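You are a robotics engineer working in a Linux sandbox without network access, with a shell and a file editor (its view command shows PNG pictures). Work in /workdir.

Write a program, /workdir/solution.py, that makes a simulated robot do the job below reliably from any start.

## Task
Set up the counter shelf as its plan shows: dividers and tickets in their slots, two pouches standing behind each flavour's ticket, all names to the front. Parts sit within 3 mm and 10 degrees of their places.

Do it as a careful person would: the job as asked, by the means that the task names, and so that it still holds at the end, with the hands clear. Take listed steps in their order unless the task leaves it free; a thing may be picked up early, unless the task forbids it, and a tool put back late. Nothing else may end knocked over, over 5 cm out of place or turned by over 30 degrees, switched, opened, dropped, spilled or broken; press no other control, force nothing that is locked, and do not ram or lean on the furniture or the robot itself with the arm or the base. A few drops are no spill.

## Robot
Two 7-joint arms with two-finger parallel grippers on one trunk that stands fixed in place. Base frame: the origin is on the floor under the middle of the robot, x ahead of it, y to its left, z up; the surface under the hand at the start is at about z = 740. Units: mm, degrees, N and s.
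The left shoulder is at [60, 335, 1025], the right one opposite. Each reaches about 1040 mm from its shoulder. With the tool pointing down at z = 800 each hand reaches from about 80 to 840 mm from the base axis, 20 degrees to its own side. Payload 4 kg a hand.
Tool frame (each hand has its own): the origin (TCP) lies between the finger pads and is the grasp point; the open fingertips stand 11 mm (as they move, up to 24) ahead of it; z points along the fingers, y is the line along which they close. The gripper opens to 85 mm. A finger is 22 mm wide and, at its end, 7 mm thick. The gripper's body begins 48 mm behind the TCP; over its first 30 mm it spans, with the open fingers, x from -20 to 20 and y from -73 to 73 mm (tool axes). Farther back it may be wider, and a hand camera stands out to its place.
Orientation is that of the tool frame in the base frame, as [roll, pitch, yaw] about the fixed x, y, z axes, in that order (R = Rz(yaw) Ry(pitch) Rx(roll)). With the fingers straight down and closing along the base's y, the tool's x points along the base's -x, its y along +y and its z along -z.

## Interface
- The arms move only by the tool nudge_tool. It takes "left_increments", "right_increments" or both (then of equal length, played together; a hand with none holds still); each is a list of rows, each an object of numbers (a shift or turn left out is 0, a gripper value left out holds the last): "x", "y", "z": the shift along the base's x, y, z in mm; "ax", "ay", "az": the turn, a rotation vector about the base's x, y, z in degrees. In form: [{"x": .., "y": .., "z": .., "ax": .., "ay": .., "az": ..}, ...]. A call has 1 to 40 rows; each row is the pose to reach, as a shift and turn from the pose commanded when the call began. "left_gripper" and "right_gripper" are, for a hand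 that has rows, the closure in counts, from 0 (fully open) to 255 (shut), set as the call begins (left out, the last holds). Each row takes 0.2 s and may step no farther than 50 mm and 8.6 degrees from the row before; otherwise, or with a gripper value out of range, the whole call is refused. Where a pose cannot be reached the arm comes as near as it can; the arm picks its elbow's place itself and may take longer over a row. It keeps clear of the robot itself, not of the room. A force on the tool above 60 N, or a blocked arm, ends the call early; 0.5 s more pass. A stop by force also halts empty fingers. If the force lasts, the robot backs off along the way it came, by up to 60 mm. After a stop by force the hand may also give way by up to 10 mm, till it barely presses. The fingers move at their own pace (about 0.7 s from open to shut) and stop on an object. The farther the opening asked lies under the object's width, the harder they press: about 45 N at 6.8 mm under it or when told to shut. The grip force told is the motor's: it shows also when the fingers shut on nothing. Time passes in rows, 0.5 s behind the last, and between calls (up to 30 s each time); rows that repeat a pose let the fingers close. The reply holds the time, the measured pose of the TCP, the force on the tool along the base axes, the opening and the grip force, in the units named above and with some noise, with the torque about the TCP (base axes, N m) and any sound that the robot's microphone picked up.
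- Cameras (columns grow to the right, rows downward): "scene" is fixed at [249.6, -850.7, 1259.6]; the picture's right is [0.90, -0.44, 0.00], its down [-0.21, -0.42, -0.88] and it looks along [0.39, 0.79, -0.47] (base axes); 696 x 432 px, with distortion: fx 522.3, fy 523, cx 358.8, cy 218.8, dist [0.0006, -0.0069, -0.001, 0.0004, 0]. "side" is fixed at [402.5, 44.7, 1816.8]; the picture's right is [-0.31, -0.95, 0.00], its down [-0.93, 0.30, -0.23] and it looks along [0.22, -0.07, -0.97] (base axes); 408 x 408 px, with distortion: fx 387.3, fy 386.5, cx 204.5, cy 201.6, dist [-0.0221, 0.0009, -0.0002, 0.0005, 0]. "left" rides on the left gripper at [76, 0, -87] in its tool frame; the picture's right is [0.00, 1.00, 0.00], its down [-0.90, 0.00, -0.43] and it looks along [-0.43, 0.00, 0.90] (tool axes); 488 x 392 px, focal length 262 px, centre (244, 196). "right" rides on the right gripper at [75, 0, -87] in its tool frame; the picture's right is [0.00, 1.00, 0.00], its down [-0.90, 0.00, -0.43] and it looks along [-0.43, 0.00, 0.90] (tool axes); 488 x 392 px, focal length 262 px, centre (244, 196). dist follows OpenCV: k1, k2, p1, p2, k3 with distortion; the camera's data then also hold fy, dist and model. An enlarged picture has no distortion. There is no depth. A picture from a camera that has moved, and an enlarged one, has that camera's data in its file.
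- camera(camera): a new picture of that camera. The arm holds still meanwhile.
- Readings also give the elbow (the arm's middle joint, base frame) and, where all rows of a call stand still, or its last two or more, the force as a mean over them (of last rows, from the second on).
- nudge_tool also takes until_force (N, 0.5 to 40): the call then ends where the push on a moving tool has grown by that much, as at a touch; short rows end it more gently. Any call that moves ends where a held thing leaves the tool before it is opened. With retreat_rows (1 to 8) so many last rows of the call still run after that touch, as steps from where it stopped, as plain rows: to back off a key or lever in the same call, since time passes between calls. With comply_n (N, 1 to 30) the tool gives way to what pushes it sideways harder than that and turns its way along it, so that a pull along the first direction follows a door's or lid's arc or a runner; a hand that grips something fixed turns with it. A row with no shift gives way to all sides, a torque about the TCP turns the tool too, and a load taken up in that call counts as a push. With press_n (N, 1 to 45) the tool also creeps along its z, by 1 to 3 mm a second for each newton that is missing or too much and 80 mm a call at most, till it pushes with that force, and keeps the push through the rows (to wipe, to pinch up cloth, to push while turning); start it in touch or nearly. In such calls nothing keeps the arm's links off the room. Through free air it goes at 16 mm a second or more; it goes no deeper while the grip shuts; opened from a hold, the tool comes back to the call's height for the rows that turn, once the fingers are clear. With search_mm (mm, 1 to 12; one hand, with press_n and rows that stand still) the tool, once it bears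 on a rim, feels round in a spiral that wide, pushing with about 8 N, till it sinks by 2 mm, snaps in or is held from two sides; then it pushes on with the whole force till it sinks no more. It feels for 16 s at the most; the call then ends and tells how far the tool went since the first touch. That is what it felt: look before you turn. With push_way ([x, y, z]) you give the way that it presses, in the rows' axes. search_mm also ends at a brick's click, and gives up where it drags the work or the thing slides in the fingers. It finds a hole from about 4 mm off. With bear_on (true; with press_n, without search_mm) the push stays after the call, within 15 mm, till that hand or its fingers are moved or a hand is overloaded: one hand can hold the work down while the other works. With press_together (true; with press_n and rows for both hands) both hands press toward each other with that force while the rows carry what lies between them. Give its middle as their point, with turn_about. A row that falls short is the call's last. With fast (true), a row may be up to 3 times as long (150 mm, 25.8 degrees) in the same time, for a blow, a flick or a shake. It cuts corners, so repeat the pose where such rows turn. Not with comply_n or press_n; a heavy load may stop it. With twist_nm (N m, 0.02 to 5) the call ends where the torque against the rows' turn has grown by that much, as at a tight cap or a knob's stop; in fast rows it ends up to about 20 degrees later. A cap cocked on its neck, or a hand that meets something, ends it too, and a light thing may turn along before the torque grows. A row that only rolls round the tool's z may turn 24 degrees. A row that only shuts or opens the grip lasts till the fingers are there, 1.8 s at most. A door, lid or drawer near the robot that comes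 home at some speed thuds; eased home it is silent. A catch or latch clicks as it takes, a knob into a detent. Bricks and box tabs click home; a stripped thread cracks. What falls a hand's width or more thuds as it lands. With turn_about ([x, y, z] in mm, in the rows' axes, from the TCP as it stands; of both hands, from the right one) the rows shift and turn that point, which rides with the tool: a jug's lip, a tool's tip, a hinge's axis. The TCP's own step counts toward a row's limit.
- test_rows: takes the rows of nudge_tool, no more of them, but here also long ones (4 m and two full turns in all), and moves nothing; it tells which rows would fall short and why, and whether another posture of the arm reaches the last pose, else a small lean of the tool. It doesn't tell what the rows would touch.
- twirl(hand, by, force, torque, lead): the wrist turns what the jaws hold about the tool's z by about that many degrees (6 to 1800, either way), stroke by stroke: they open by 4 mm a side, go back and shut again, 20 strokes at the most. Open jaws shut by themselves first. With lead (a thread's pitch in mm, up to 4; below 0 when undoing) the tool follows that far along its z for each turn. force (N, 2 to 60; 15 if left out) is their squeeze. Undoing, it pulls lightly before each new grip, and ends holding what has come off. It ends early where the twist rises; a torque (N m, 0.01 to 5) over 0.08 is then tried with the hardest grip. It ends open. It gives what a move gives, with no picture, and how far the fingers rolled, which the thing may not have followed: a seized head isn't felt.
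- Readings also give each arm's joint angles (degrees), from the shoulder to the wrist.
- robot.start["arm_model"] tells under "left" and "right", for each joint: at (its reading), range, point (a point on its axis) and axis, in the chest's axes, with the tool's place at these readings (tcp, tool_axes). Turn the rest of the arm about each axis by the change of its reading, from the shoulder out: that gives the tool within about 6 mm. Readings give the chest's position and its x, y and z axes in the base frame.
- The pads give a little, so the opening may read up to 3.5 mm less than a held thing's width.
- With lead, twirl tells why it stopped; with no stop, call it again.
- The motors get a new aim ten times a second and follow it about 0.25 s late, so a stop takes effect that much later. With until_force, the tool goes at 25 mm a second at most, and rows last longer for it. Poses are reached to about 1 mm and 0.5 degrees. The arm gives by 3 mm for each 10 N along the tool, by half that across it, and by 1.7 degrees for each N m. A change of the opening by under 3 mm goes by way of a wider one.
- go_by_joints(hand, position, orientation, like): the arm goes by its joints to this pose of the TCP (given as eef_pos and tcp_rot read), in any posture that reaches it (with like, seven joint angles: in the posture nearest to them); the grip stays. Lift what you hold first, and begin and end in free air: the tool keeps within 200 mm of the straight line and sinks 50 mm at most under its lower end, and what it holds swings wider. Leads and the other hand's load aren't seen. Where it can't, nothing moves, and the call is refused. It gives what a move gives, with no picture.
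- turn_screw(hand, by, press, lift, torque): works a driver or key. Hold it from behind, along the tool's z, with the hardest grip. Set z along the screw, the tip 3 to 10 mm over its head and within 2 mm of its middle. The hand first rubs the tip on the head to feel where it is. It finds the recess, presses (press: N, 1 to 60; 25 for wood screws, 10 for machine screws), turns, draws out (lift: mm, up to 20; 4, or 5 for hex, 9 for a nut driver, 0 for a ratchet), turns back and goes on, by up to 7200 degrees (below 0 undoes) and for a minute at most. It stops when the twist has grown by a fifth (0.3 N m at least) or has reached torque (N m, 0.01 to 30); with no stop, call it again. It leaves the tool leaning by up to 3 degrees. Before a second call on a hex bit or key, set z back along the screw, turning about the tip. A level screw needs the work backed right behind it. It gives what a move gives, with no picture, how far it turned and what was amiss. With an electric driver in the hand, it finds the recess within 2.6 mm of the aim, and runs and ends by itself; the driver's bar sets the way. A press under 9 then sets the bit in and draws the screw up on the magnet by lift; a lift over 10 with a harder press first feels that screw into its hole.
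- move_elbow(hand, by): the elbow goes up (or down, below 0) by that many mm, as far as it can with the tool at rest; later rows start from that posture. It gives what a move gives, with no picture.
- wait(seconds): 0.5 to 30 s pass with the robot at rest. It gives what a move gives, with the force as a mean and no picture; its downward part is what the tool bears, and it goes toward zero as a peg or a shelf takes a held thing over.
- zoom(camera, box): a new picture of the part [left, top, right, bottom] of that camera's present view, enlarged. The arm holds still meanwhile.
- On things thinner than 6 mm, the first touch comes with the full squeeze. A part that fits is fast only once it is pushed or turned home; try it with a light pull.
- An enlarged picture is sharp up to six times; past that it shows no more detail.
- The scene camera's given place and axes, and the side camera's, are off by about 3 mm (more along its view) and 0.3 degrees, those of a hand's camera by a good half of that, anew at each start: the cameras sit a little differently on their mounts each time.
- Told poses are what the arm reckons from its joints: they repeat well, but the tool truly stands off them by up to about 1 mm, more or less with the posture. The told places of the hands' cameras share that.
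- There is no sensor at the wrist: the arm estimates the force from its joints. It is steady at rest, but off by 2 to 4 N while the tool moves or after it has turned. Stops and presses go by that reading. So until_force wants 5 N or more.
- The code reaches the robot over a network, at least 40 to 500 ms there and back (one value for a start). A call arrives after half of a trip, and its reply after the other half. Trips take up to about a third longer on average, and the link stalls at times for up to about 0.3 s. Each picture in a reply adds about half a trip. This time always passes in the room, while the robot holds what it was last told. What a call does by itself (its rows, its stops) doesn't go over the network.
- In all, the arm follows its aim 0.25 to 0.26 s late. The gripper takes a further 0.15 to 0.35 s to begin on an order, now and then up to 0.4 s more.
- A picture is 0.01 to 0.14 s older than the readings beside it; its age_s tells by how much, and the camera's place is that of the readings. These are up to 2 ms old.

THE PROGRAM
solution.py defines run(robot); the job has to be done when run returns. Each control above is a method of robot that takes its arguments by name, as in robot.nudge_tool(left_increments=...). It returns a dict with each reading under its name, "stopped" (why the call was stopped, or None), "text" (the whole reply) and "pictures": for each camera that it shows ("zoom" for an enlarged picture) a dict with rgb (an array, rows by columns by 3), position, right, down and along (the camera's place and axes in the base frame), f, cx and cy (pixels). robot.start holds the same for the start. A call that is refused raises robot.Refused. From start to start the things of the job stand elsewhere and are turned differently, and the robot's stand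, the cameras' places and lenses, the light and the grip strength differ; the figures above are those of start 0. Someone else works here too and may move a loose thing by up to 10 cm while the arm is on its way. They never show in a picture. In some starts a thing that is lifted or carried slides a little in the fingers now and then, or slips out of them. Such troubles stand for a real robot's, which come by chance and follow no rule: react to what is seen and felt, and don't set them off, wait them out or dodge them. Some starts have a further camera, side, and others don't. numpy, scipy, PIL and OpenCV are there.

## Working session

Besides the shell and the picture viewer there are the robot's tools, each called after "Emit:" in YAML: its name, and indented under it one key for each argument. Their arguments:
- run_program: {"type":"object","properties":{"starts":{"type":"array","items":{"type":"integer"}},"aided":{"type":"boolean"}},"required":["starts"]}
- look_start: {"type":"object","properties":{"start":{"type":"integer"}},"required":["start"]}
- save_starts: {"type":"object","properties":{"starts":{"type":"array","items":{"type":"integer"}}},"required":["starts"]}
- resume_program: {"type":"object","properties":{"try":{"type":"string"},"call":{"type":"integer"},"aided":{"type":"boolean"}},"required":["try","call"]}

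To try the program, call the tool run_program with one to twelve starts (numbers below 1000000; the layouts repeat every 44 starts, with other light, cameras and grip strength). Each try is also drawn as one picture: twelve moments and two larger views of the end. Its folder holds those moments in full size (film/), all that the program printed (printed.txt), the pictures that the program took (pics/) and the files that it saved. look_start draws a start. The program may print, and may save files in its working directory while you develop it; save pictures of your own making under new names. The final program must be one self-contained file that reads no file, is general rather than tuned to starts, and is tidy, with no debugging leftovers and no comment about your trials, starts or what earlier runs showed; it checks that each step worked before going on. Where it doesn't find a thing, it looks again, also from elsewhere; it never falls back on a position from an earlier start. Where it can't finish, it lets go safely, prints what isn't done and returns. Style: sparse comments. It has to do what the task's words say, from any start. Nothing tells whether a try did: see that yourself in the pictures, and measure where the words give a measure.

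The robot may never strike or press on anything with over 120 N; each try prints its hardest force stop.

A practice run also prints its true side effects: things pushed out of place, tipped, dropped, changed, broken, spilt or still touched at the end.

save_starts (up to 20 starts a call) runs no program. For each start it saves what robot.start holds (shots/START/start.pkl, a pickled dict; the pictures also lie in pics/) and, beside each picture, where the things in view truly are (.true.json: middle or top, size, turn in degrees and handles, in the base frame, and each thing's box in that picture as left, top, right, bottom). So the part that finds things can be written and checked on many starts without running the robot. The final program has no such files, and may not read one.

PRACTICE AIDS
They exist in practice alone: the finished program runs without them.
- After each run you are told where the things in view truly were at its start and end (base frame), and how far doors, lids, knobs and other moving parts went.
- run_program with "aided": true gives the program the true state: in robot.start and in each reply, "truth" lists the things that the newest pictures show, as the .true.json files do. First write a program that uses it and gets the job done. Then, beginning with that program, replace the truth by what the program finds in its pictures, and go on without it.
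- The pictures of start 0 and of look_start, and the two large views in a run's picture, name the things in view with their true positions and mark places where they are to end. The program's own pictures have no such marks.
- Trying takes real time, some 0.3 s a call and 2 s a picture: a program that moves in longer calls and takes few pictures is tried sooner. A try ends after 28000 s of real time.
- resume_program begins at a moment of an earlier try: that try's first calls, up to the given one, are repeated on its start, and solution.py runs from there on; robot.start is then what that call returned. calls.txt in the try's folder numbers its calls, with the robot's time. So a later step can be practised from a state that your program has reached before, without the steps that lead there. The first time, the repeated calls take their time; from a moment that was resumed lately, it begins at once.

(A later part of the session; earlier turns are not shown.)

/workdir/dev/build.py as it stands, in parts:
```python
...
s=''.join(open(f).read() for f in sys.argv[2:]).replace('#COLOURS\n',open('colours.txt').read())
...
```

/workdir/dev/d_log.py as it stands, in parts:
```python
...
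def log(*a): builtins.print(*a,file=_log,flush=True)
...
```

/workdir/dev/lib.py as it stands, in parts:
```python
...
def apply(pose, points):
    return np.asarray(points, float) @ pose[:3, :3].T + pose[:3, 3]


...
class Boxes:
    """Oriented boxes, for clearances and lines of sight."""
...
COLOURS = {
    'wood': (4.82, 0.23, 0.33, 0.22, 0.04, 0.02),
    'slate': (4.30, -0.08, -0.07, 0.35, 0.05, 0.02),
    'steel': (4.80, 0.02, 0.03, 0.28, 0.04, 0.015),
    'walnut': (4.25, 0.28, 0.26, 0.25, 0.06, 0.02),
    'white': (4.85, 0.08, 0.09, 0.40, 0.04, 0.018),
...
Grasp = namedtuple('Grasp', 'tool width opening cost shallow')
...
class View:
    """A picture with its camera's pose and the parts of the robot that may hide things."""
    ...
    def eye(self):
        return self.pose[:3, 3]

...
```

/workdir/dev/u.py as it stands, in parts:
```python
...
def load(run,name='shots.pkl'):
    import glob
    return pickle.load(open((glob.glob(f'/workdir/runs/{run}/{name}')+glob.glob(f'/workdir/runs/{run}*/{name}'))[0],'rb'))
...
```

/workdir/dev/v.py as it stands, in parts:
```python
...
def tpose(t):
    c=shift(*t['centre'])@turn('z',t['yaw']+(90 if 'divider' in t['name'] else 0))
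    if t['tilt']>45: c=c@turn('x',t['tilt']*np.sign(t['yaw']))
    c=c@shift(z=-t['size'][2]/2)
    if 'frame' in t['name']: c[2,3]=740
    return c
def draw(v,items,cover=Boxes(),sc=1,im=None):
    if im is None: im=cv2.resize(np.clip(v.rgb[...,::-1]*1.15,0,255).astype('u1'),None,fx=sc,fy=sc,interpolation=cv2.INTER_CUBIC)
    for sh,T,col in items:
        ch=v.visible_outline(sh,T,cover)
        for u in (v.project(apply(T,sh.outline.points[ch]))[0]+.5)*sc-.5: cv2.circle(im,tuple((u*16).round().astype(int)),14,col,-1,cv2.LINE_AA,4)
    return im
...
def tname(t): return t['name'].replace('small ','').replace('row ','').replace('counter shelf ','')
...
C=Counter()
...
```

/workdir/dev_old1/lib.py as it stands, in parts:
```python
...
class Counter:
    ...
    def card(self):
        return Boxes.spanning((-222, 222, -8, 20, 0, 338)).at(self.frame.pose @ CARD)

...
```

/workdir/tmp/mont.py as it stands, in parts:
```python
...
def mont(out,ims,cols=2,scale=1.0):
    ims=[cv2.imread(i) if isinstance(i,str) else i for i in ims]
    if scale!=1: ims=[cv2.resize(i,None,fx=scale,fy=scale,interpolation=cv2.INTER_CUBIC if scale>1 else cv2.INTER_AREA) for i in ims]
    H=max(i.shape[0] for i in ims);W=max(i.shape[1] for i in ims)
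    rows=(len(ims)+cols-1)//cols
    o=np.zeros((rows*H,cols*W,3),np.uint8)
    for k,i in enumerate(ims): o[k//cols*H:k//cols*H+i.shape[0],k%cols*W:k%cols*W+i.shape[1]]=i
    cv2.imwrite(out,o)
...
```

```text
truly, at the start (base frame, mm): counter shelf frame middle [698.0, -70.0, 777.0], turned -90.0 degrees; row divider middle [542.0, -46.0, 766.0], turned -93.0 degrees; row divider middle [541.0, -82.0, 766.0], turned -93.0 degrees; row divider middle [539.0, -118.0, 766.0], turned -93.0 degrees; aloo sev ticket middle [511.0, -196.0, 766.0], turned -93.0 degrees; small aloo sev pouch middle [579.0, 312.0, 755.0], turned -86.0 degrees; small aloo sev pouch middle [697.0, -443.0, 796.0], turned -77.0 degrees; ratlami sev ticket middle [522.0, 34.0, 766.0], turned -93.0 degrees; small ratlami sev pouch middle [571.0, -355.0, 755.0], turned 91.0 degrees; small ratlami sev pouch middle [698.0, 204.0, 797.0], turned -100.0 degrees; gathiya ticket middle [559.0, -198.0, 766.0], turned -93.0 degrees; small gathiya pouch middle [579.0, 201.0, 754.0], turned 87.0 degrees; small gathiya pouch middle [688.0, -343.0, 796.0], turned 87.0 degrees; pudina mix ticket middle [570.0, 32.0, 766.0], turned -93.0 degrees; small pudina mix pouch middle [580.0, -452.0, 755.0], turned -81.0 degrees; small pudina mix pouch middle [697.0, 307.0, 796.0], turned 96.0 degrees
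truly, at the end (base frame, mm): counter shelf frame middle [698.0, -70.0, 777.0], turned -90.0 degrees; row divider middle [545.0, -46.0, 766.0], turned -93.0 degrees; row divider middle [541.0, -82.0, 766.0], turned -93.0 degrees; row divider middle [708.0, 20.0, 772.0], turned -90.0 degrees; aloo sev ticket middle [512.0, -196.0, 766.0], turned -93.0 degrees; small aloo sev pouch middle [579.0, 312.0, 755.0], turned -86.0 degrees; small aloo sev pouch middle [697.0, -443.0, 796.0], turned -77.0 degrees; ratlami sev ticket middle [523.0, 34.0, 766.0], turned -93.0 degrees; small ratlami sev pouch middle [571.0, -355.0, 755.0], turned 91.0 degrees; small ratlami sev pouch middle [698.0, 204.0, 797.0], turned -100.0 degrees; gathiya ticket middle [560.0, -198.0, 766.0], turned -93.0 degrees; small gathiya pouch middle [579.0, 201.0, 754.0], turned 87.0 degrees; small gathiya pouch middle [688.0, -343.0, 796.0], turned 87.0 degrees; pudina mix ticket middle [570.0, 31.0, 766.0], turned -93.0 degrees; small pudina mix pouch middle [580.0, -452.0, 755.0], turned -81.0 degrees; small pudina mix pouch middle [697.0, 307.0, 796.0], turned 96.0 degrees
in row 8 (right hand): the force on the tool changed by as much as was
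right hand: stopped in row 8 (right hand): the force on the tool changed by as much as was
left hand: stopped in row 8 (left hand): the force on the tool changed by as much as was a
left hand: stopped in row 8 (left hand): the force on the tool changed by as much as was a
left hand: stopped in row 8 (left hand): the force on the tool changed by as much as was a
left hand: stopped in row 8 (left hand): the force on the tool changed by as much as was a
left hand: stopped in row 8 (left hand): the force on the tool changed by as much as was a
left hand: stopped in row 8 (left hand): the force on the tool changed by as much as was a
left hand: stopped in row 8 (left hand): the force on the tool changed by as much as was a
left hand: stopped in row 8 (left hand): the force on the tool changed by as much as was a
left hand: stopped in row 9 (left hand): the force on the tool changed by as much as was a
left hand: stopped in row 8 (left hand): the force on the tool changed by as much as was a
left hand: stopped in row 8 (left hand): the force on the tool changed by as much as was a
left hand: stopped in row 6 (left hand): the force on the tool changed by as much as was a
left hand: stopped in row 8 (left hand): the force on the tool changed by as much as was a
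right hand: stopped in row 7 (right hand): the force on the tool changed by as much as was
right hand: the arm fell short
not done: divider
not done: divider
not done: divider
not done: aloo sev ticket
not done: ratlami sev ticket
not done: gathiya ticket
not done: pudina mix ticket
not done: aloo sev pouch
not done: ratlami sev pouch
not done: gathiya pouch
not done: pudina mix pouch
not done: aloo sev pouch
not done: ratlami sev pouch
not done: gathiya pouch
not done: pudina mix pouch
VERDICT worst 292.3 ['divider [-90.   1.   0.] 0 0', 'divider [-180.    1.    0.] 0 0', 'aloo sev ticket [ 261. -130.   -6.] -3 0', 'ratlami sev ticket [ -59. -119.   -6.] -3 0', 'gathiya ticket [ 83. -82.  -6.] -3 0', 'pudina mix ticket [-236.  -72.   -6.] -3 0', 'aloo sev pouch [-247.  -147.7  -51.2] 3 98', 'ratlami sev pouch [-229.   -28.7   -9.2] -10 0', 'gathiya pouch [228.  -38.7 -10.2] 177 0', 'pudina mix pouch [ 247.  -146.7  -51.2] 8 97', 'aloo sev pouch [-247.   -99.2  -51.2] 3 98', 'ratlami sev pouch [-229.    19.8   -9.2] -10 0', 'gathiya pouch [228.    9.8 -10.2] 177 0', 'pudina mix pouch [247.  -98.2 -51.2] 8 97']
real 2089 cpu 248 pics 314

start 8: the program ran to its end; ended at 2964 s after 2221 calls; force stops 0; side effects: none; picture: runs/011_start8/film.png
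truly, at the start (base frame, mm): counter shelf frame middle [748.0, -120.0, 777.0], turned -90.0 degrees; row divider middle [596.0, -84.0, 766.0], turned -90.0 degrees; row divider middle [596.0, -120.0, 766.0], turned -90.0 degrees; row divider middle [596.0, -156.0, 766.0], turned -90.0 degrees; aloo sev ticket middle [572.0, -235.0, 766.0], turned -90.0 degrees; small aloo sev pouch middle [629.0, 262.0, 755.0], turned -86.0 degrees; small aloo sev pouch middle [728.0, -508.0, 796.0], turned -83.0 degrees; ratlami sev ticket middle [572.0, -5.0, 766.0], turned -90.0 degrees; small ratlami sev pouch middle [611.0, -407.0, 755.0], turned 85.0 degrees; small ratlami sev pouch middle [748.0, 154.0, 797.0], turned -100.0 degrees; gathiya ticket middle [620.0, -235.0, 766.0], turned -90.0 degrees; small gathiya pouch middle [629.0, 151.0, 754.0], turned 87.0 degrees; small gathiya pouch middle [729.0, -407.0, 796.0], turned 81.0 degrees; pudina mix ticket middle [620.0, -5.0, 766.0], turned -90.0 degrees; small pudina mix pouch middle [610.0, -504.0, 755.0], turned -87.0 degrees; small pudina mix pouch middle [762.0, 228.0, 796.0], turned 162.0 degrees
truly, at the end (base frame, mm): counter shelf frame middle [748.0, -120.0, 777.0], turned -90.0 degrees; row divider middle [758.0, -30.0, 772.0], turned -90.0 degrees; row divider middle [596.0, -119.0, 766.0], turned -90.0 degrees; row divider middle [643.0, -41.0, 759.0], turned -180.0 degrees; aloo sev ticket middle [693.0, 16.0, 772.0], turned -90.0 degrees; small aloo sev pouch middle [629.0, 262.0, 755.0], turned -86.0 degrees; small aloo sev pouch middle [776.0, 16.0, 806.0], turned -91.0 degrees; ratlami sev ticket middle [693.0, -75.0, 772.0], turned 90.0 degrees; small ratlami sev pouch middle [776.0, -76.0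, 807.0], turned -89.0 degrees; small ratlami sev pouch middle [405.0, 147.0, 793.0], turned 90.0 degrees; gathiya ticket middle [693.0, -165.0, 772.0], turned -90.0 degrees; small gathiya pouch middle [629.0, 151.0, 754.0], turned 87.0 degrees; small gathiya pouch middle [729.0, -407.0, 796.0], turned 81.0 degrees; pudina mix ticket middle [693.0, -255.0, 772.0], turned -90.0 degrees; small pudina mix pouch middle [610.0, -504.0, 755.0], turned -87.0 degrees; small pudina mix pouch middle [762.0, 228.0, 796.0], turned 162.0 degrees
in row 8 (left hand): the force on the tool changed by as much as was a
right hand: stopped in row 8 (right hand): the force on the tool changed by as much as was
right hand: stopped in row 8 (right hand): the force on the tool changed by as much as was
right hand: stopped in row 8 (right hand): the force on the tool changed by as much as was
right hand: stopped in row 9 (right hand): the force on the tool changed by as much as was
left hand: stopped in row 10 (left hand): the held thing left the tool; the commanded pose
right hand: stopped in row 1 (right hand): the held thing left the tool; the commanded pos
the ratlami sev ticket isn't where it was
the ratlami sev ticket isn't where it was
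right hand: stopped in row 6 (right hand): the force on the tool changed by as much as was
right hand: stopped in row 6 (right hand): the force on the tool changed by as much as was
the ratlami sev ticket isn't where it was
the ratlami sev ticket doesn't go in
the ratlami sev ticket isn't where it was
the ratlami sev ticket doesn't go in
the ratlami sev ticket isn't where it was
right hand: stopped in row 2 (right hand): the held thing left the tool; the commanded pos
the ratlami sev ticket isn't where it was
the ratlami sev pouch isn't where it was
no way for the left hand
no way for the left hand
left hand: stopped in row 15 (left hand): the arm was blocked (upper arm on something outs
left hand: stopped in row 14 (left hand): the arm was blocked (upper arm on something outs
left hand: stopped in row 17 (left hand): the arm was blocked (upper arm on something outs
left hand: the arm fell short
no way for the left hand
no way for the left hand
no way for the left hand
right hand: stopped in row 5 (right hand): the force on the tool changed by as much as was
right hand: stopped in row 9 (right hand): the held thing left the tool; the commanded pos
not done: divider
not done: divider
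not done: divider
not done: gathiya pouch
not done: pudina mix pouch
not done: aloo sev pouch
not done: ratlami sev pouch
not done: gathiya pouch
not done: pudina mix pouch
VERDICT worst 304.0 ['divider [-90.   1.   0.] 0 0', 'divider [-180.    1.    0.] 0 0', 'ratlami sev ticket [-0.  1.  0.] 180 180', 'gathiya pouch [242.  -47.7 -10.2] 171 0', 'pudina mix pouch [ 249.  -166.7  -51.2] 2 97', 'aloo sev pouch [-1.  47.8 -0.2] -1 0', 'ratlami sev pouch [ 1.  47.8  0.8] 0 0', 'gathiya pouch [242.    0.8 -10.2] 171 0', 'pudina mix pouch [ 249.  -118.2  -51.2] 2 97']
real 4590 cpu 750 pics 936

start 9: the program ran to its end; ended at 1501 s after 982 calls; force stops 0; side effects: face divider2 is still touched; picture: runs/011_start9/film.png
truly, at the start (base frame, mm): counter shelf frame middle [648.0, 80.0, 777.0], turned -90.0 degrees; row divider middle [496.0, 116.0, 766.0], turned -90.0 degrees; row divider middle [496.0, 80.0, 766.0], turned -90.0 degrees; row divider middle [496.0, 44.0, 766.0], turned -90.0 degrees; aloo sev ticket middle [472.0, -35.0, 766.0], turned -90.0 degrees; small aloo sev pouch middle [529.0, 462.0, 755.0], turned -86.0 degrees; small aloo sev pouch middle [651.0, -288.0, 796.0], turned -78.0 degrees; ratlami sev ticket middle [472.0, 195.0, 766.0], turned -90.0 degrees; small ratlami sev pouch middle [526.0, -197.0, 755.0], turned 90.0 degrees; small ratlami sev pouch middle [648.0, 354.0, 797.0], turned -100.0 degrees; gathiya ticket middle [520.0, -35.0, 766.0], turned -90.0 degrees; small gathiya pouch middle [529.0, 351.0, 754.0], turned 87.0 degrees; small gathiya pouch middle [643.0, -187.0, 796.0], turned 86.0 degrees; pudina mix ticket middle [520.0, 195.0, 766.0], turned -90.0 degrees; small pudina mix pouch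 middle [533.0, -294.0, 755.0], turned -82.0 degrees; small pudina mix pouch middle [631.0, 457.0, 796.0], turned 73.0 degrees
truly, at the end (base frame, mm): counter shelf frame middle [648.0, 80.0, 777.0], turned -90.0 degrees; row divider middle [498.0, 78.0, 766.0], turned -90.0 degrees; row divider middle [656.0, 171.0, 874.0], turned -89.0 degrees; row divider middle [658.0, 170.0, 772.0], turned -90.0 degrees; aloo sev ticket middle [473.0, -34.0, 766.0], turned -90.0 degrees; small aloo sev pouch middle [529.0, 462.0, 755.0], turned -86.0 degrees; small aloo sev pouch middle [651.0, -288.0, 796.0], turned -78.0 degrees; ratlami sev ticket middle [472.0, 196.0, 766.0], turned -90.0 degrees; small ratlami sev pouch middle [526.0, -197.0, 755.0], turned 90.0 degrees; small ratlami sev pouch middle [648.0, 354.0, 797.0], turned -100.0 degrees; gathiya ticket middle [521.0, -34.0, 766.0], turned -90.0 degrees; small gathiya pouch middle [529.0, 351.0, 754.0], turned 87.0 degrees; small gathiya pouch middle [643.0, -187.0, 796.0], turned 86.0 degrees; pudina mix ticket middle [519.0, 197.0, 766.0], turned -90.0 degrees; small pudina mix pouch middle [533.0, -294.0, 755.0], turned -82.0 degrees; small pudina mix pouch middle [631.0, 457.0, 796.0], turned 73.0 degrees
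as much as was
right hand: stopped in row 9 (right hand): the force on the tool changed by as much as was
right hand: stopped in row 9 (right hand): the force on the tool changed by as much as was
right hand: stopped in row 9 (right hand): the force on the tool changed by as much as was
left hand: stopped in row 7 (left hand): the force on the tool changed by as much as was a
left hand: stopped in row 7 (left hand): the force on the tool changed by as much as was a
left hand: stopped in row 8 (left hand): the force on the tool changed by as much as was a
right hand: stopped in row 9 (right hand): the force on the tool changed by as much as was
right hand: stopped in row 8 (right hand): the force on the tool changed by as much as was
right hand: stopped in row 8 (right hand): the force on the tool changed by as much as was
right hand: stopped in row 8 (right hand): the force on the tool changed by as much as was
left hand: stopped in row 8 (left hand): the force on the tool changed by as much as was a
left hand: stopped in row 8 (left hand): the force on the tool changed by as much as was a
left hand: stopped in row 8 (left hand): the force on the tool changed by as much as was a
left hand: stopped in row 8 (left hand): the force on the tool changed by as much as was a
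left hand: stopped in row 8 (left hand): the force on the tool changed by as much as was a
left hand: stopped in row 8 (left hand): the force on the tool changed by as much as was a
not done: divider
not done: divider
not done: divider
not done: aloo sev ticket
not done: ratlami sev ticket
not done: gathiya ticket
not done: pudina mix ticket
not done: aloo sev pouch
not done: ratlami sev pouch
not done: gathiya pouch
not done: pudina mix pouch
not done: aloo sev pouch
not done: ratlami sev pouch
not done: gathiya pouch
not done: pudina mix pouch
VERDICT worst 292.3 ['divider [-90.   1.   0.] 0 0', 'divider [-180.    1.    0.] 0 0', 'aloo sev ticket [ 249. -119.   -6.] 0 0', 'ratlami sev ticket [ -71. -120.   -6.] 0 0', 'gathiya ticket [ 69. -71.  -6.] 0 0', 'pudina mix ticket [-252.  -73.   -6.] 0 0', 'aloo sev pouch [-247.  -147.7  -51.2] 3 98', 'ratlami sev pouch [-229.   -28.7   -9.2] -10 0', 'gathiya pouch [222.  -33.7 -10.2] 176 0', 'pudina mix pouch [ 239.  -143.7  -51.2] 7 97', 'aloo sev pouch [-247.   -99.2  -51.2] 3 98', 'ratlami sev pouch [-229.    19.8   -9.2] -10 0', 'gathiya pouch [222.   14.8 -10.2] 176 0', 'pudina mix pouch [239.  -95.2 -51.2] 7 97']
real 2263 cpu 266 pics 364
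```

```bash
cd /workdir/runs; grep -v "^    [0-9]" 011_start0/log.txt | grep -v PLAN | cut -c1-230 | sed -n '1,3p;20,36p'
```

```text
STOCK 6 12 anchored 7 27s missing []
  NEW rack at [  -0.3 -150.9    8. ] up [  0.  -0. 100.]
  NEW tray at [-336.1  -65.6    5. ] up [ -0.  -0. 100.]
CARRY divider left [546.5 -70.9 766. ] width 3.0 approach [ 17.   0. -98.] to [-90.   9.  32.] up [  0.  -0. 100.] cost 0.8
  AT 18 divider at [  -0.9 -152.5   26. ] up [  0.  -0. 100.] ERR [-0.9 -0.5  0. ] true yaw -90 tilt 0 est tilt 0 e0.83 c-0.33 o0.0 e0.83 c-0.33 o0.0 anchor [-0.  0.  0.  0. -0.  0.]
  LOAD 20 divider at [-89.7   9.2 134. ] up [  0.  -1. 100.] ERR [-0.7  0.2  0. ] true yaw -90 tilt 0 est tilt 0 change [-0.5  0.   0.1 -0.  -0.1  0. ] ['0.94', '0.95'] anchor [ 0.3  0.1  0.2 -0.   0.  -0. ]
  LOAD 22 divider at [-89.7   9.5  51.2] up [  0.  -1. 100.] ERR [-0.7  0.5 -0.8] true yaw -90 tilt 0 est tilt 0 change [-0.1 -0.1 -0.1 -0.  -0.  -0. ] ['0.68', '0.68'] anchor [ 0.7 -0.2 -0.3 -0.1 -0.1  0. ]
  LOAD 24 divider at [-89.8   9.4  31.8] up [  1.   0. 100.] ERR [ 0.2  0.4 -0.2] true yaw -90 tilt 0 est tilt 0 change [-0.1 -0.2  0.1 -0.   0.  -0.1] ['0.70', '0.74'] anchor [ 0.7 -0.1  0.1 -0.1 -0.3  0. ]
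  AT 26 divider LOST [([546.0, -34.0, 766.0], -90.0, 0), ([707.0, 20.0, 772.0], -90.0, 0), ([546.0, -106.0, 766.0], -90.0, 0)] e0.72 c-0.59 o0.0 e0.72 c-0.59 o0.0 anchor [ 0.1 -0.3  0.2 -0.1 -0.2  0.1]
PRINT the divider isn't where it was
STOCK 28 2 anchored 2 1s missing ['divider']
STOCK 30 12 anchored 7 4s missing []
  NEW divider at [ -36.1 -152.    26. ] up [ -0.  -0. 100.] ERR [-0.1 -0.   0. ] true yaw -90 tilt 0 est tilt 0
CARRY divider right [ 546.6 -106.8  766. ] width 3.0 approach [ 17.   0. -98.] to [-90.   9.  32.] up [  0.  -0. 100.] cost 1.7
  AT 42 divider at [  34.1 -153.    26. ] up [ -0.  -0. 100.] ERR [-1.9 -1.   0. ] true yaw -90 tilt 0 est tilt 0 e0.85 c0.76 o0.0 e0.85 c0.76 o0.0 anchor [-0.  0. -0.  0. -0.  0.]
  LOAD 44 divider at [-89.7   9.  133.9] up [  0.  -0. 100.] ERR [ 0.3 -0.  -0.1] true yaw -90 tilt 0 est tilt 0 change [ 0.4 -0.5  0.2  0.1  0.1 -0.1] ['0.93', '0.96'] anchor [-0.5 -0.8 -0.4 -0.1  0.   0. ]
PRINT right hand: stopped in row 9 (right hand): the force on the tool changed by as much as was asked; the commanded pose now lies on the row's line, as far along as the tool got
CARRY divider right [708.3  21.3 873.3] width 3.0 approach [ 17.  -0. -99.] to [-90.   9.  32.] up [  0.  -0. 100.] cost 3.0
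  LOAD 46 divider at [-89.6   8.7 133.5] up [  0.  -0. 100.] ERR [ 0.4 -0.3  0.5] true yaw -90 tilt 0 est tilt 0 change [ 0.3 -0.3 -0.2  0.   0.1 -0.2] ['0.96', '0.97'] anchor [-0.6 -0.7 -0.3 -0.1  0.1  0. ]
PRINT right hand: stopped in row 8 (right hand): the force on the tool changed by as much as was asked; the commanded pose now lies on the row's line, as far along as the tool got
```

```bash
cd /workdir/dev && cat > w.py <<'EOF'
"""replay helpers for runs recorded with the full job"""
from v import *
import lib
class Rec:
    def __init__(s,name): s.name=name;s.start,s.S=load(name)
    def view(s,i):
        p=dict(s.S[i]);p['rgb']=cv2.imdecode(p['png'],1);g=p['gain'] if np.ndim(p['gain']) else next(q['gain'] for q in s.S if q['cam']==p['cam'] and np.ndim(q['gain']))
        v=View(p,p['pose'].copy(),g,Boxes(*p['boxes']));v.p=p;v.index=i;return v
    def counter(s,i):
        p=s.S[i];c=C;c.card.pose=p['card'];c.front=p['front'];c.table=Boxes(*p['table'])
        for t,(n,pose) in zip(c.fixtures+c.loose,p['known']): t.pose=pose
        return c
    def arms(s,i):
        a,b=FArm(s,i),FArm(s,i+1);a.other,b.other=b,a;return a
    def true(s,i,name,n=2):
        return [t for p in s.S[i:i+n] for t in p['truth'] or () if tname(t)==name]
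    def frame(s):
        return next(tpose(t) for p in s.S for t in p['truth'] if 'frame' in t['name'])
    def err(s,i,thing,pose=None,n=2):
        pose=thing.pose if pose is None else pose
        m=apply(inv(C.frame.pose)@pose,thing.shape.middle);F=s.frame()
        T=s.true(i,thing.name,n)
        if not T: return np.full(3,np.nan),None
        t=min(T,key=lambda t:norm(apply(inv(F),t['centre'])-m));return m-apply(inv(F),t['centre']),t
    def tagged(s,kind):
        L=[i for i,p in enumerate(s.S) if p['tag'] and p['tag'][0]==kind and p['cam']==p['tag'][2]]
        return L
class FArm:
    def __init__(s,R,i):
        p=R.S[i];s.R,s.i,s.name=R,i,p['cam'];s.pose=p['T'][s.name];s.width=p['w'][s.name];s.camera=s;s.load=None;s.error=np.eye(4)
        if s.name in p['hold']: k,g=p['hold'][s.name];s.load=C.loose[k];s.grasp=Grasp(*g)
    def look(s,pts=None): s.v=s.R.view(s.i);return s.v
    def correct(s,c): s.pose=c@s.pose;s.error=c@s.error
PAL=(np.array([[np.exp(l+(2*r+y)/3),np.exp(l+(y-r)/3),np.exp(l-(r+2*y)/3)] for l,r,y,*_ in COLOURS.values()])-12)
def label(im,s): cv2.putText(im,s,(4,16),0,.5,(0,255,255),1,cv2.LINE_AA);return im
EOF
cat > t25.py <<'EOF'
from w import *
ims=[]
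for a in sys.argv[1:]:
    n,*I=a.split(':');R=Rec(n)
    for i in map(int,I):
        c=R.counter(i);v=R.view(i);tag=R.S[i]['tag'];T=[c.loose[tag[1]]] if tag else []
        ims.append(label(draw(v,[(t.shape,t.pose,(0,255,0)) for t in T]),'%s %d %s'%(n,i,tag)))
mont('/workdir/tmp/a.png',ims,4)
EOF
python3 t25.py 011_start0:18:19:20:21:24:25:26:27:28:29:38:42
```

```text
(no output)
```

View /workdir/tmp/a.png

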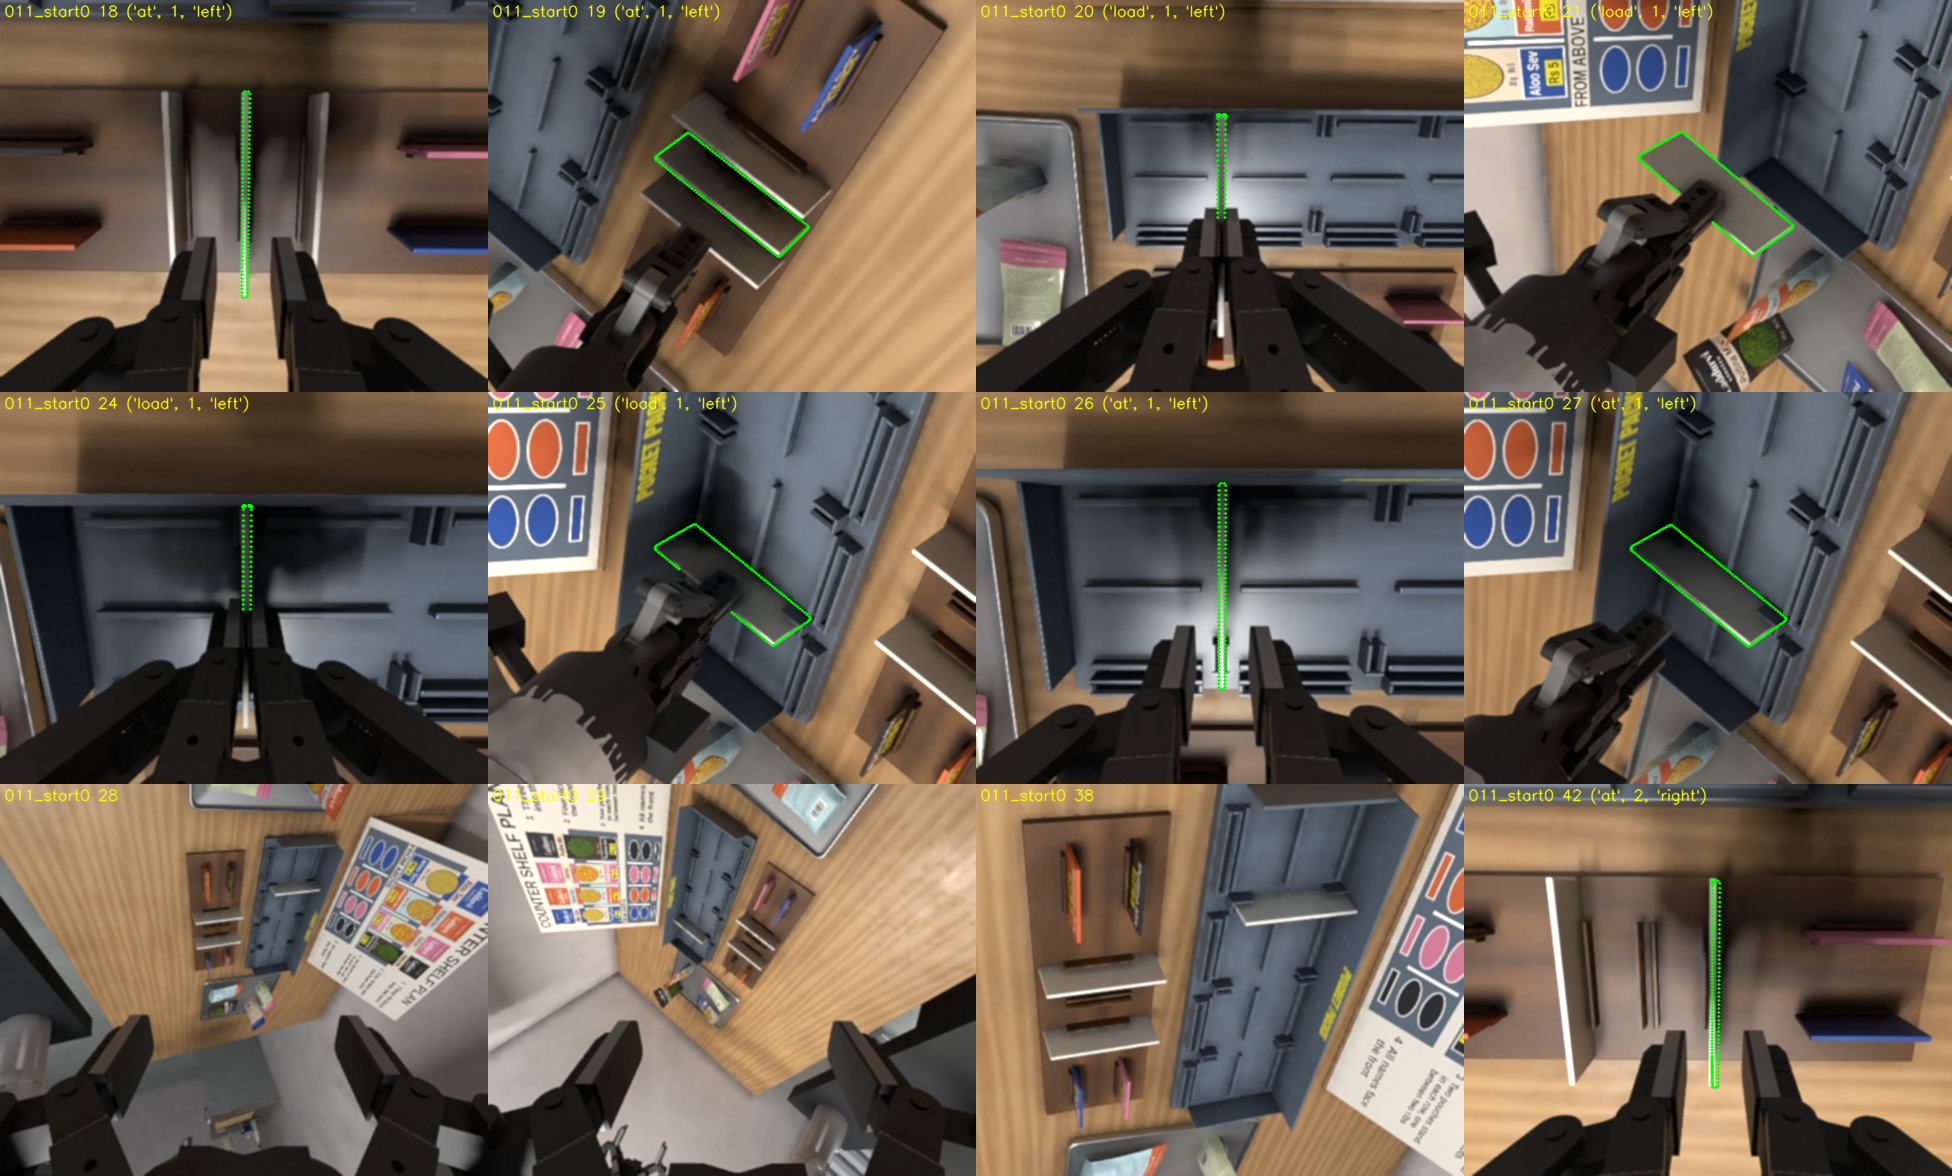

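```bash
cd /workdir/runs; cat > /workdir/dev/lg.sh <<'EOF'
#!/bin/sh
# compact log view
grep -v "^    [0-9]" /workdir/runs/$1/log.txt | grep -v "^  PLAN" | sed -E "s/ anchor \[.*//; s/\[ +/[/g; s/ +/ /g; s/\. / /g; s/\.\]/]/g; s/-0([] ])/0\1/g; s/; the commanded.*//; s/ sev| mix//; s/true yaw/y/; s/ tilt/ t/g; s/up \[0 0 100\] //; s/the force on the tool changed by as much as was asked/FORCE/; s/'//g" | cut -c1-200
EOF
chmod +x /workdir/dev/lg.sh; /workdir/dev/lg.sh 011_start4 | grep -n "" | grep -v "NEW\|divider" | grep -v "STOCK.*missing \[\]" | awk -F: '$1>25' | grep -v "FORCE" | sed -n '1,95p' | grep -v "LOAD.*ticket"
```

```text
37:CARRY aloo ticket left [471.8 -85.8 766 ] width 3.0 approach [0 0 -100] to [-135 -56 32] cost 0.6
38: AT 54 aloo ticket at [114.8 -175.8 26 ] ERR [-0.2 0.2 0 ] y -90 t 0 est t 0 e0.97 c0.71 o0.0 e0.97 c0.71 o0.0
42: AT 62 aloo ticket at [-134.4 -55.7 32 ] ERR [0.6 0.3 0 ] y -90 t 0 est t 0 e0.97 c0.86 o0.0 e0.85 c0.70 o0.0
45:CARRY ratlami ticket left [472.2 144.7 766 ] width 3.0 approach [0 0 -100] to [-45 -56 32] cost 0.8
46: AT 78 ratlami ticket at [-115 -176.3 26 ] ERR [0 -0.3 0 ] y -90 t 0 est t 0 e0.65 c-0.04 o0.0 e0.65 c-0.04 o0.0
50: AT 86 ratlami ticket at [-44.2 -56.2 32 ] ERR [0.8 -0.2 0 ] y -90 t 0 est t 0 e0.95 c0.85 o0.0 e0.95 c0.85 o0.0
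53:CARRY gathiya ticket left [519.7 -86.2 766 ] width 3.0 approach [0 0 -100] to [45 -56 32] cost 0.6
54: AT 102 gathiya ticket at [115.2 -132.9 26 ] ERR [0.2 -4.9 0 ] y -90 t 0 est t 0 e0.50 c-0.16 o0.2 e0.67 c-0.10 o0.0
58: AT 110 gathiya ticket at [45.6 -56.4 32 ] ERR [0.6 -0.4 0 ] y -90 t 0 est t 0 e0.96 c0.84 o0.0 e0.96 c0.84 o0.0
61:CARRY pudina ticket right [520.2 144.5 766 ] width 3.0 approach [0 0 -100] to [135 -56 32] cost 0.7
62: AT 126 pudina ticket at [-114.6 -127.7 26 ] ERR [0.4 0.3 0 ] y -90 t 0 est t 0 e0.82 c0.17 o0.0 e0.73 c0.19 o0.0
66: AT 134 pudina ticket at [135 -56.7 32 ] ERR [0 -1.7 0 ] y -90 t 0 est t 0 e0.72 c-0.12 o0.0 e0.72 c-0.12 o0.0
69:CARRY aloo pouch right [647.8 -338.3 796.2] width 67.5 approach [0 57 -82] to [-135 28.7 66.2] cost 1.0
70: AT 150 aloo pouch at [365.5 3.4 56.2] ERR [-0.5 2.4 0.2] y -45 t 0 est t 0 e0.56 c0.39 o0.1 e0.56 c0.39 o0.1
71: LOAD 152 aloo pouch at [-134.3 29 203.5] up [1 1 100] ERR [-0.3 0 -0.5] y -91 t 0 est t 1 change [0.4 0.2 0.3 -0.1 0.6 -0.7] [0.75, 0.75]
72: LOAD 154 aloo pouch at [-135.1 28.6 86 ] up [0 1 100] ERR [-0.1 -0.4 0 ] y -91 t 1 est t 0 change [-0.1 0 -0.1 0.1 0.3 -0.1] [0.78, 0.78]
73: LOAD 156 aloo pouch at [-135.6 29.7 66.8] up [-1 1 100] ERR [-0.6 0.7 -0.2] y -91 t 1 est t 1 change [0.9 -0.1 -0.2 0.1 0.4 0.4] [0.68, 0.71]
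74: AT 158 aloo pouch at [-135.9 29.6 66.3] ERR [0.1 0.6 0.3] y -92 t 0 est t 0 e0.61 c0.25 o0.0 e0.61 c0.23 o0.0
77:CARRY ratlami pouch left [648.5 304.1 796.2] width 68.0 approach [0 9 -100] to [-45 28.7 66.2] cost 1.0
78: AT 174 ratlami pouch at [-274 0.4 56.3] ERR [0 0.4 -0.7] y -100 t 0 est t 0 e0.66 c0.13 o0.1 e0.66 c0.12 o0.1
79: LOAD 176 ratlami pouch at [-44.1 29.5 200.2] up [0 1 100] ERR [-0.1 0.5 0.2] y -91 t 0 est t 0 change [0.2 0 0.2 0.4 0.4 0.3] [0.70, 0.72]
80: LOAD 178 ratlami pouch at [-45.2 28.4 85.2] up [-1 -3 100] ERR [-1.2 1.4 -0.8] y -90 t 1 est t 2 change [1.5 0 0 -0.1 -1.5 0.3] [0.76, 0.76]
81: LOAD 180 ratlami pouch at [-44.4 29.1 66.2] ERR [-0.4 1.1 -0.8] y -90 t 1 est t 0 change [-0.1 0 -0.2 -0.1 -0.1 0.4] [0.63, 0.62]
82: AT 182 ratlami pouch at [-43.4 28.1 66.3] ERR [0.6 0.1 -0.7] y -92 t 0 est t 0 e0.65 c0.22 o0.0 e0.65 c0.22 o0.0
83:STOCK 184 2 anchored 2 1s missing [pudina ticket]
87:CARRY gathiya pouch right [650.2 -246.6 796.2] width 68.0 approach [0 0 -100] to [-81.9 -286.1 52.3] cost 5.2
88: AT 198 gathiya pouch at [275.2 3.8 56.2] ERR [0.2 0.8 0.2] y 83 t 0 est t 0 e0.74 c0.59 o0.1 e0.74 c0.59 o0.1
89: LOAD 200 gathiya pouch at [-82 -286.3 158.5] up [0 -2 100] ERR [1 -0.3 -0.5] y 30 t 0 est t 1 change [-0.6 0 -0.2 0.3 1 -0.6] [0.84, 0.84]
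90: LOAD 202 gathiya pouch at [-81.8 -286.5 71.9] ERR [1.2 0.5 -1.1] y 30 t 1 est t 0 change [0.1 0.1 0.1 -0.1 0.1 -0.5] [0.80, 0.80]
91: LOAD 204 gathiya pouch at [-81.9 -286.7 51.7] ERR [1.1 0.3 -0.3] y 29 t 1 est t 0 change [-0.1 0 0.1 0 0.1 -0.1] [0.76, 0.77]
92: AT 206 gathiya pouch at [-82.4 -287.3 52.3] ERR [1.6 -0.3 0.3] y 29 t 0 est t 0 e0.71 c0.41 o0.1 e0.70 c0.41 o0.1
95:CARRY gathiya pouch right [360.9 112.5 792.2] width 68.0 approach [0 17 -98] to [45 28.7 66.2] cost 1.8
96: AT 222 gathiya pouch at [-84.6 -286.3 52.3] ERR [-0.6 0.7 0.3] y 29 t 0 est t 0 e0.62 c0.36 o0.1 e0.62 c0.34 o0.1
97: LOAD 224 gathiya pouch at [46.1 29.2 198.8] up [1 -1 100] ERR [0.1 1.2 -0.2] y -92 t 0 est t 1 change [2.1 0.3 0.1 -0.3 -0.6 -0.5] [0.79, 0.80]
98: LOAD 226 gathiya pouch at [45.4 28.3 85.9] up [1 -2 100] ERR [0.4 0.3 -0.1] y -92 t 0 est t 1 change [0.3 0.1 0.2 -0.3 -0.6 -0.2] [0.73, 0.75]
99: LOAD 228 gathiya pouch at [45.1 28.8 66.3] ERR [0.1 -0.2 -0.7] y -93 t 1 est t 0 change [0.1 0.1 -0.1 -0.1 -0.1 0 ] [0.69, 0.71]
100: AT 230 gathiya pouch at [44.8 30.1 66.3] ERR [0.8 1.1 0.3] y -91 t 0 est t 0 e0.63 c0.30 o0.0 e0.62 c0.30 o0.0
103:CARRY pudina pouch left [646.2 406.2 796.2] width 68.0 approach [0 9 -100] to [-81.9 -286.1 52.3] cost 4.4
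104: AT 246 pudina pouch at [-376.9 -1.6 56.3] ERR [0.1 -0.6 0.3] y 96 t 0 est t 0 e0.71 c0.40 o0.1 e0.69 c0.41 o0.1
105: LOAD 248 pudina pouch at [-81.5 -285.6 119.2] up [0 -1 100] ERR [0.5 0.4 0.2] y 30 t 0 est t 0 change [0.4 0.1 0.2 0 0.1 0.1] [0.81, 0.82]
106: LOAD 250 pudina pouch at [-82.4 -286 72.2] up [0 -1 100] ERR [-0.4 0 0.2] y 30 t 0 est t 0 change [-0.6 -0.1 0 0.2 0.2 0.2] [0.79, 0.79]
107: LOAD 252 pudina pouch at [-81.1 -286.2 51.9] ERR [-0.1 -0.2 -0.1] y 30 t 0 est t 0 change [0.1 -0.1 0.1 0.2 0 0.3] [0.78, 0.79]
108: AT 254 pudina pouch at [-81.2 -286.4 52.3] ERR [0.8 -0.4 0.3] y 30 t 0 est t 0 e0.71 c0.06 o0.1 e0.71 c0.06 o0.1
111:CARRY pudina pouch right [361.7 111.3 792.2] width 68.0 approach [0 9 -100] to [135 28.7 66.2] cost 1.0
112: AT 270 pudina pouch at [-83.8 -285.7 52.3] ERR [-1.8 0.3 0.3] y 30 t 0 est t 0 e0.59 c0.19 o0.1 e0.54 c0.16 o0.1
113: LOAD 272 pudina pouch at [135.6 27.9 199 ] up [1 -2 100] ERR [-0.4 0.9 0 ] y -91 t 0 est t 1 change [0.9 0.1 -0.1 -0.3 -1.2 -0.5] [0.72, 0.71]
114: LOAD 274 pudina pouch at [135.9 29.5 86.2] up [1 0 100] ERR [-0.1 1.5 0.2] y -91 t 1 est t 1 change [1.8 0.4 0.2 -0.3 -0.2 -0.7] [0.68, 0.69]
115: LOAD 276 pudina pouch at [134.9 28.8 66.6] up [0 -1 100] ERR [-0.1 1.8 -0.4] y -92 t 2 est t 0 change [-0.2 0.1 0 -0.1 -0.5 0.2] [0.63, 0.68]
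116: AT 278 pudina pouch at [134 27.5 66.3] ERR [0 0.5 0.3] y -89 t 0 est t 0 e0.61 c0.17 o0.0 e0.61 c0.17 o0.0
119:CARRY aloo pouch left [529.2 410.8 755.9] width 64.4 approach [0 94 -34] to [168.2 -345.5 52.2] cost 8.2
120: AT 294 aloo pouch at [-381.2 -119.5 15.9] up [0 -99 -14] ERR [0.8 -0.5 0.9] y -86 t 98 est t 98 e0.79 c0.57 o0.1 e0.79 c0.57 o0.1
121: LOAD 296 aloo pouch at [168.3 -345.1 117.2] up [1 -3 100] ERR [-0.7 1.9 0.2] y 130 t 0 est t 2 change [0.2 0 0.1 0.1 -1.6 -0.5] [0.66, 0.68]
122: LOAD 298 aloo pouch at [167.8 -345.7 71.9] ERR [-0.2 1.3 -0.1] y 130 t 2 est t 0 change [-0.1 0 0 0.1 -0.5 -0.2] [0.66, 0.68]
123: LOAD 300 aloo pouch at [168.7 -346 52.5] up [1 0 100] ERR [-0.3 1 -0.5] y 130 t 2 est t 0 change [-0.3 0.1 0.1 0.1 0 -0.2] [0.68, 0.71]
124: AT 302 aloo pouch at [169.4 -346.3 52.2] ERR [-0.6 1.7 0.2] y 131 t 0 est t 0 e0.63 c0.01 o0.1 e0.63 c0.01 o0.1
127:CARRY aloo pouch left [301.2 -139.1 792.2] width 68.0 approach [0 0 -100] to [-135 -19.8 66.2] cost 0.5
128: AT 318 aloo pouch at [169.4 -346.6 52.2] ERR [-0.6 1.4 0.2] y 131 t 0 est t 0 e0.58 c0.43 o0.1 e0.58 c0.43 o0.1
129: LOAD 320 aloo pouch at [-134 -18.8 130.9] up [1 1 100] ERR [0 0.2 -1.1] y -91 t 0 est t 1 change [0.2 0.3 0.2 -0.5 0.4 -0.4] [0.83, 0.83]
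130: LOAD 322 aloo pouch at [-134.8 -20 86.2] up [1 0 100] ERR [0.2 0 -0.8] y -91 t 1 est t 0 change [0.2 0 0.1 -0.2 0.1 0.1] [0.78, 0.77]
131: LOAD 324 aloo pouch at [-135.2 -20.2 65.7] up [0 -1 100] ERR [-0.2 -0.2 -1.3] y -91 t 1 est t 1 change [-0.2 0 0.1 -0.3 -0.6 0.3] [0.81, 0.81]
132: AT 326 aloo pouch at [-135.8 -20.1 66.3] ERR [0.2 -0.1 0.3] y -92 t 0 est t 0 e0.75 c0.19 o0.0 e0.75 c0.18 o0.0
136:CARRY aloo pouch left [677.8 165.1 806.3] width 68.0 approach [0 0 -100] to [82.1 -286.8 52.3] cost 2.2
137: AT 342 aloo pouch LOST [([628.0, 166.0, 806.0], -92.0, 0), ([677.0, 166.0, 806.0], -92.0, 0), ([628.0, 166.0, 806.0], -92.0, 0)] e0.42 c-0.06 o0.0 e0.42 c-0.06 o0.0
138:PRINT the aloo pouch isnt where it was
139:STOCK 344 2 anchored 2 1s missing [pudina ticket, aloo sev pouch]
144:CARRY ratlami pouch left [676.2 72.7 806.3] width 68.0 approach [0 9 -100] to [82.1 -286.8 52.3] cost 3.5
145: AT 358 ratlami pouch at [-44.6 28.4 66.3] ERR [-0.6 0.4 -0.7] y -92 t 0 est t 0 e0.57 c0.21 o0.0 e0.57 c0.22 o0.0
146: LOAD 360 ratlami pouch at [81.2 -285.9 159.1] up [0 3 100] ERR [2.2 1.1 1.1] y -50 t 1 est t 2 change [0.7 0.1 0 0 1.8 -0.4] [0.46, 0.48]
147: LOAD 362 ratlami pouch at [81.3 -286.5 72.6] up [0 1 100] ERR [1.3 2.5 0.6] y -50 t 2 est t 1 change [0.1 0 0 0 0.9 0.2] [0.46, 0.46]
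148: LOAD 364 ratlami pouch at [83.1 -286.4 53.6] ERR [2.1 2.6 0.6] y -50 t 3 est t 0 change [-0.2 0.1 0 -0.1 -0.1 0.4] [0.45, 0.46]
149: AT 366 ratlami pouch LOST [([534.0, -247.0, 755.0], 86.0, 98), ([358.0, -52.0, 793.0], -50.0, 0), ([534.0, -247.0, 755.0], 86.0, 98)] e0.45 c-0.12 o0.1 e0.45 c-0.12 o0.1
150:PRINT the ratlami pouch isnt where it was
151:STOCK 368 2 anchored 2 1s missing [pudina ticket, ratlami sev pouch]
153:STOCK 370 12 anchored 5 8s missing [ratlami pouch]
155:STOCK 370 24 anchored 11 10s missing [ratlami pouch]
158:CARRY aloo pouch left [677.6 164.3 806.3] width 68.0 approach [0 26 -97] to [173.2 -345.3 52.3] cost 3.0
159: AT 394 aloo pouch at [-136.7 28.3 66.3] ERR [-0.7 -0.7 0.3] y -92 t 0 est t 0 e0.66 c0.23 o0.0 e0.65 c0.24 o0.0
160: LOAD 396 aloo pouch at [173 -344.5 198.7] up [0 -1 100] ERR [5 0.5 0.7] y -70 t 0 est t 1 change [1.4 0.1 0.3 -0.1 -0.7 -0.5] [0.44, 0.50]
161: LOAD 398 aloo pouch at [173.2 -345.3 72.2] ERR [5.2 0.7 0.2] y -70 t 1 est t 0 change [-0.1 0 0 -0.1 0.2 -0.2] [0.47, 0.49]
162: LOAD 400 aloo pouch at [173.4 -344.8 52.8] ERR [5.4 0.2 0.8] y -70 t 0 est t 0 change [-0.3 0 0 -0.1 0.2 -0.2] [0.49, 0.51]
163: AT 402 aloo pouch LOST [([628.0, 166.0, 806.0], -92.0, 0), ([303.0, -138.0, 792.0], -70.0, 0), ([628.0, 166.0, 806.0], -92.0, 0)] e0.38 c-0.52 o0.1 e0.38 c-0.53 o0.1
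164:PRINT the aloo pouch isnt where it was
165:STOCK 404 2 anchored 2 1s missing [aloo pouch, ratlami sev pouch]
```

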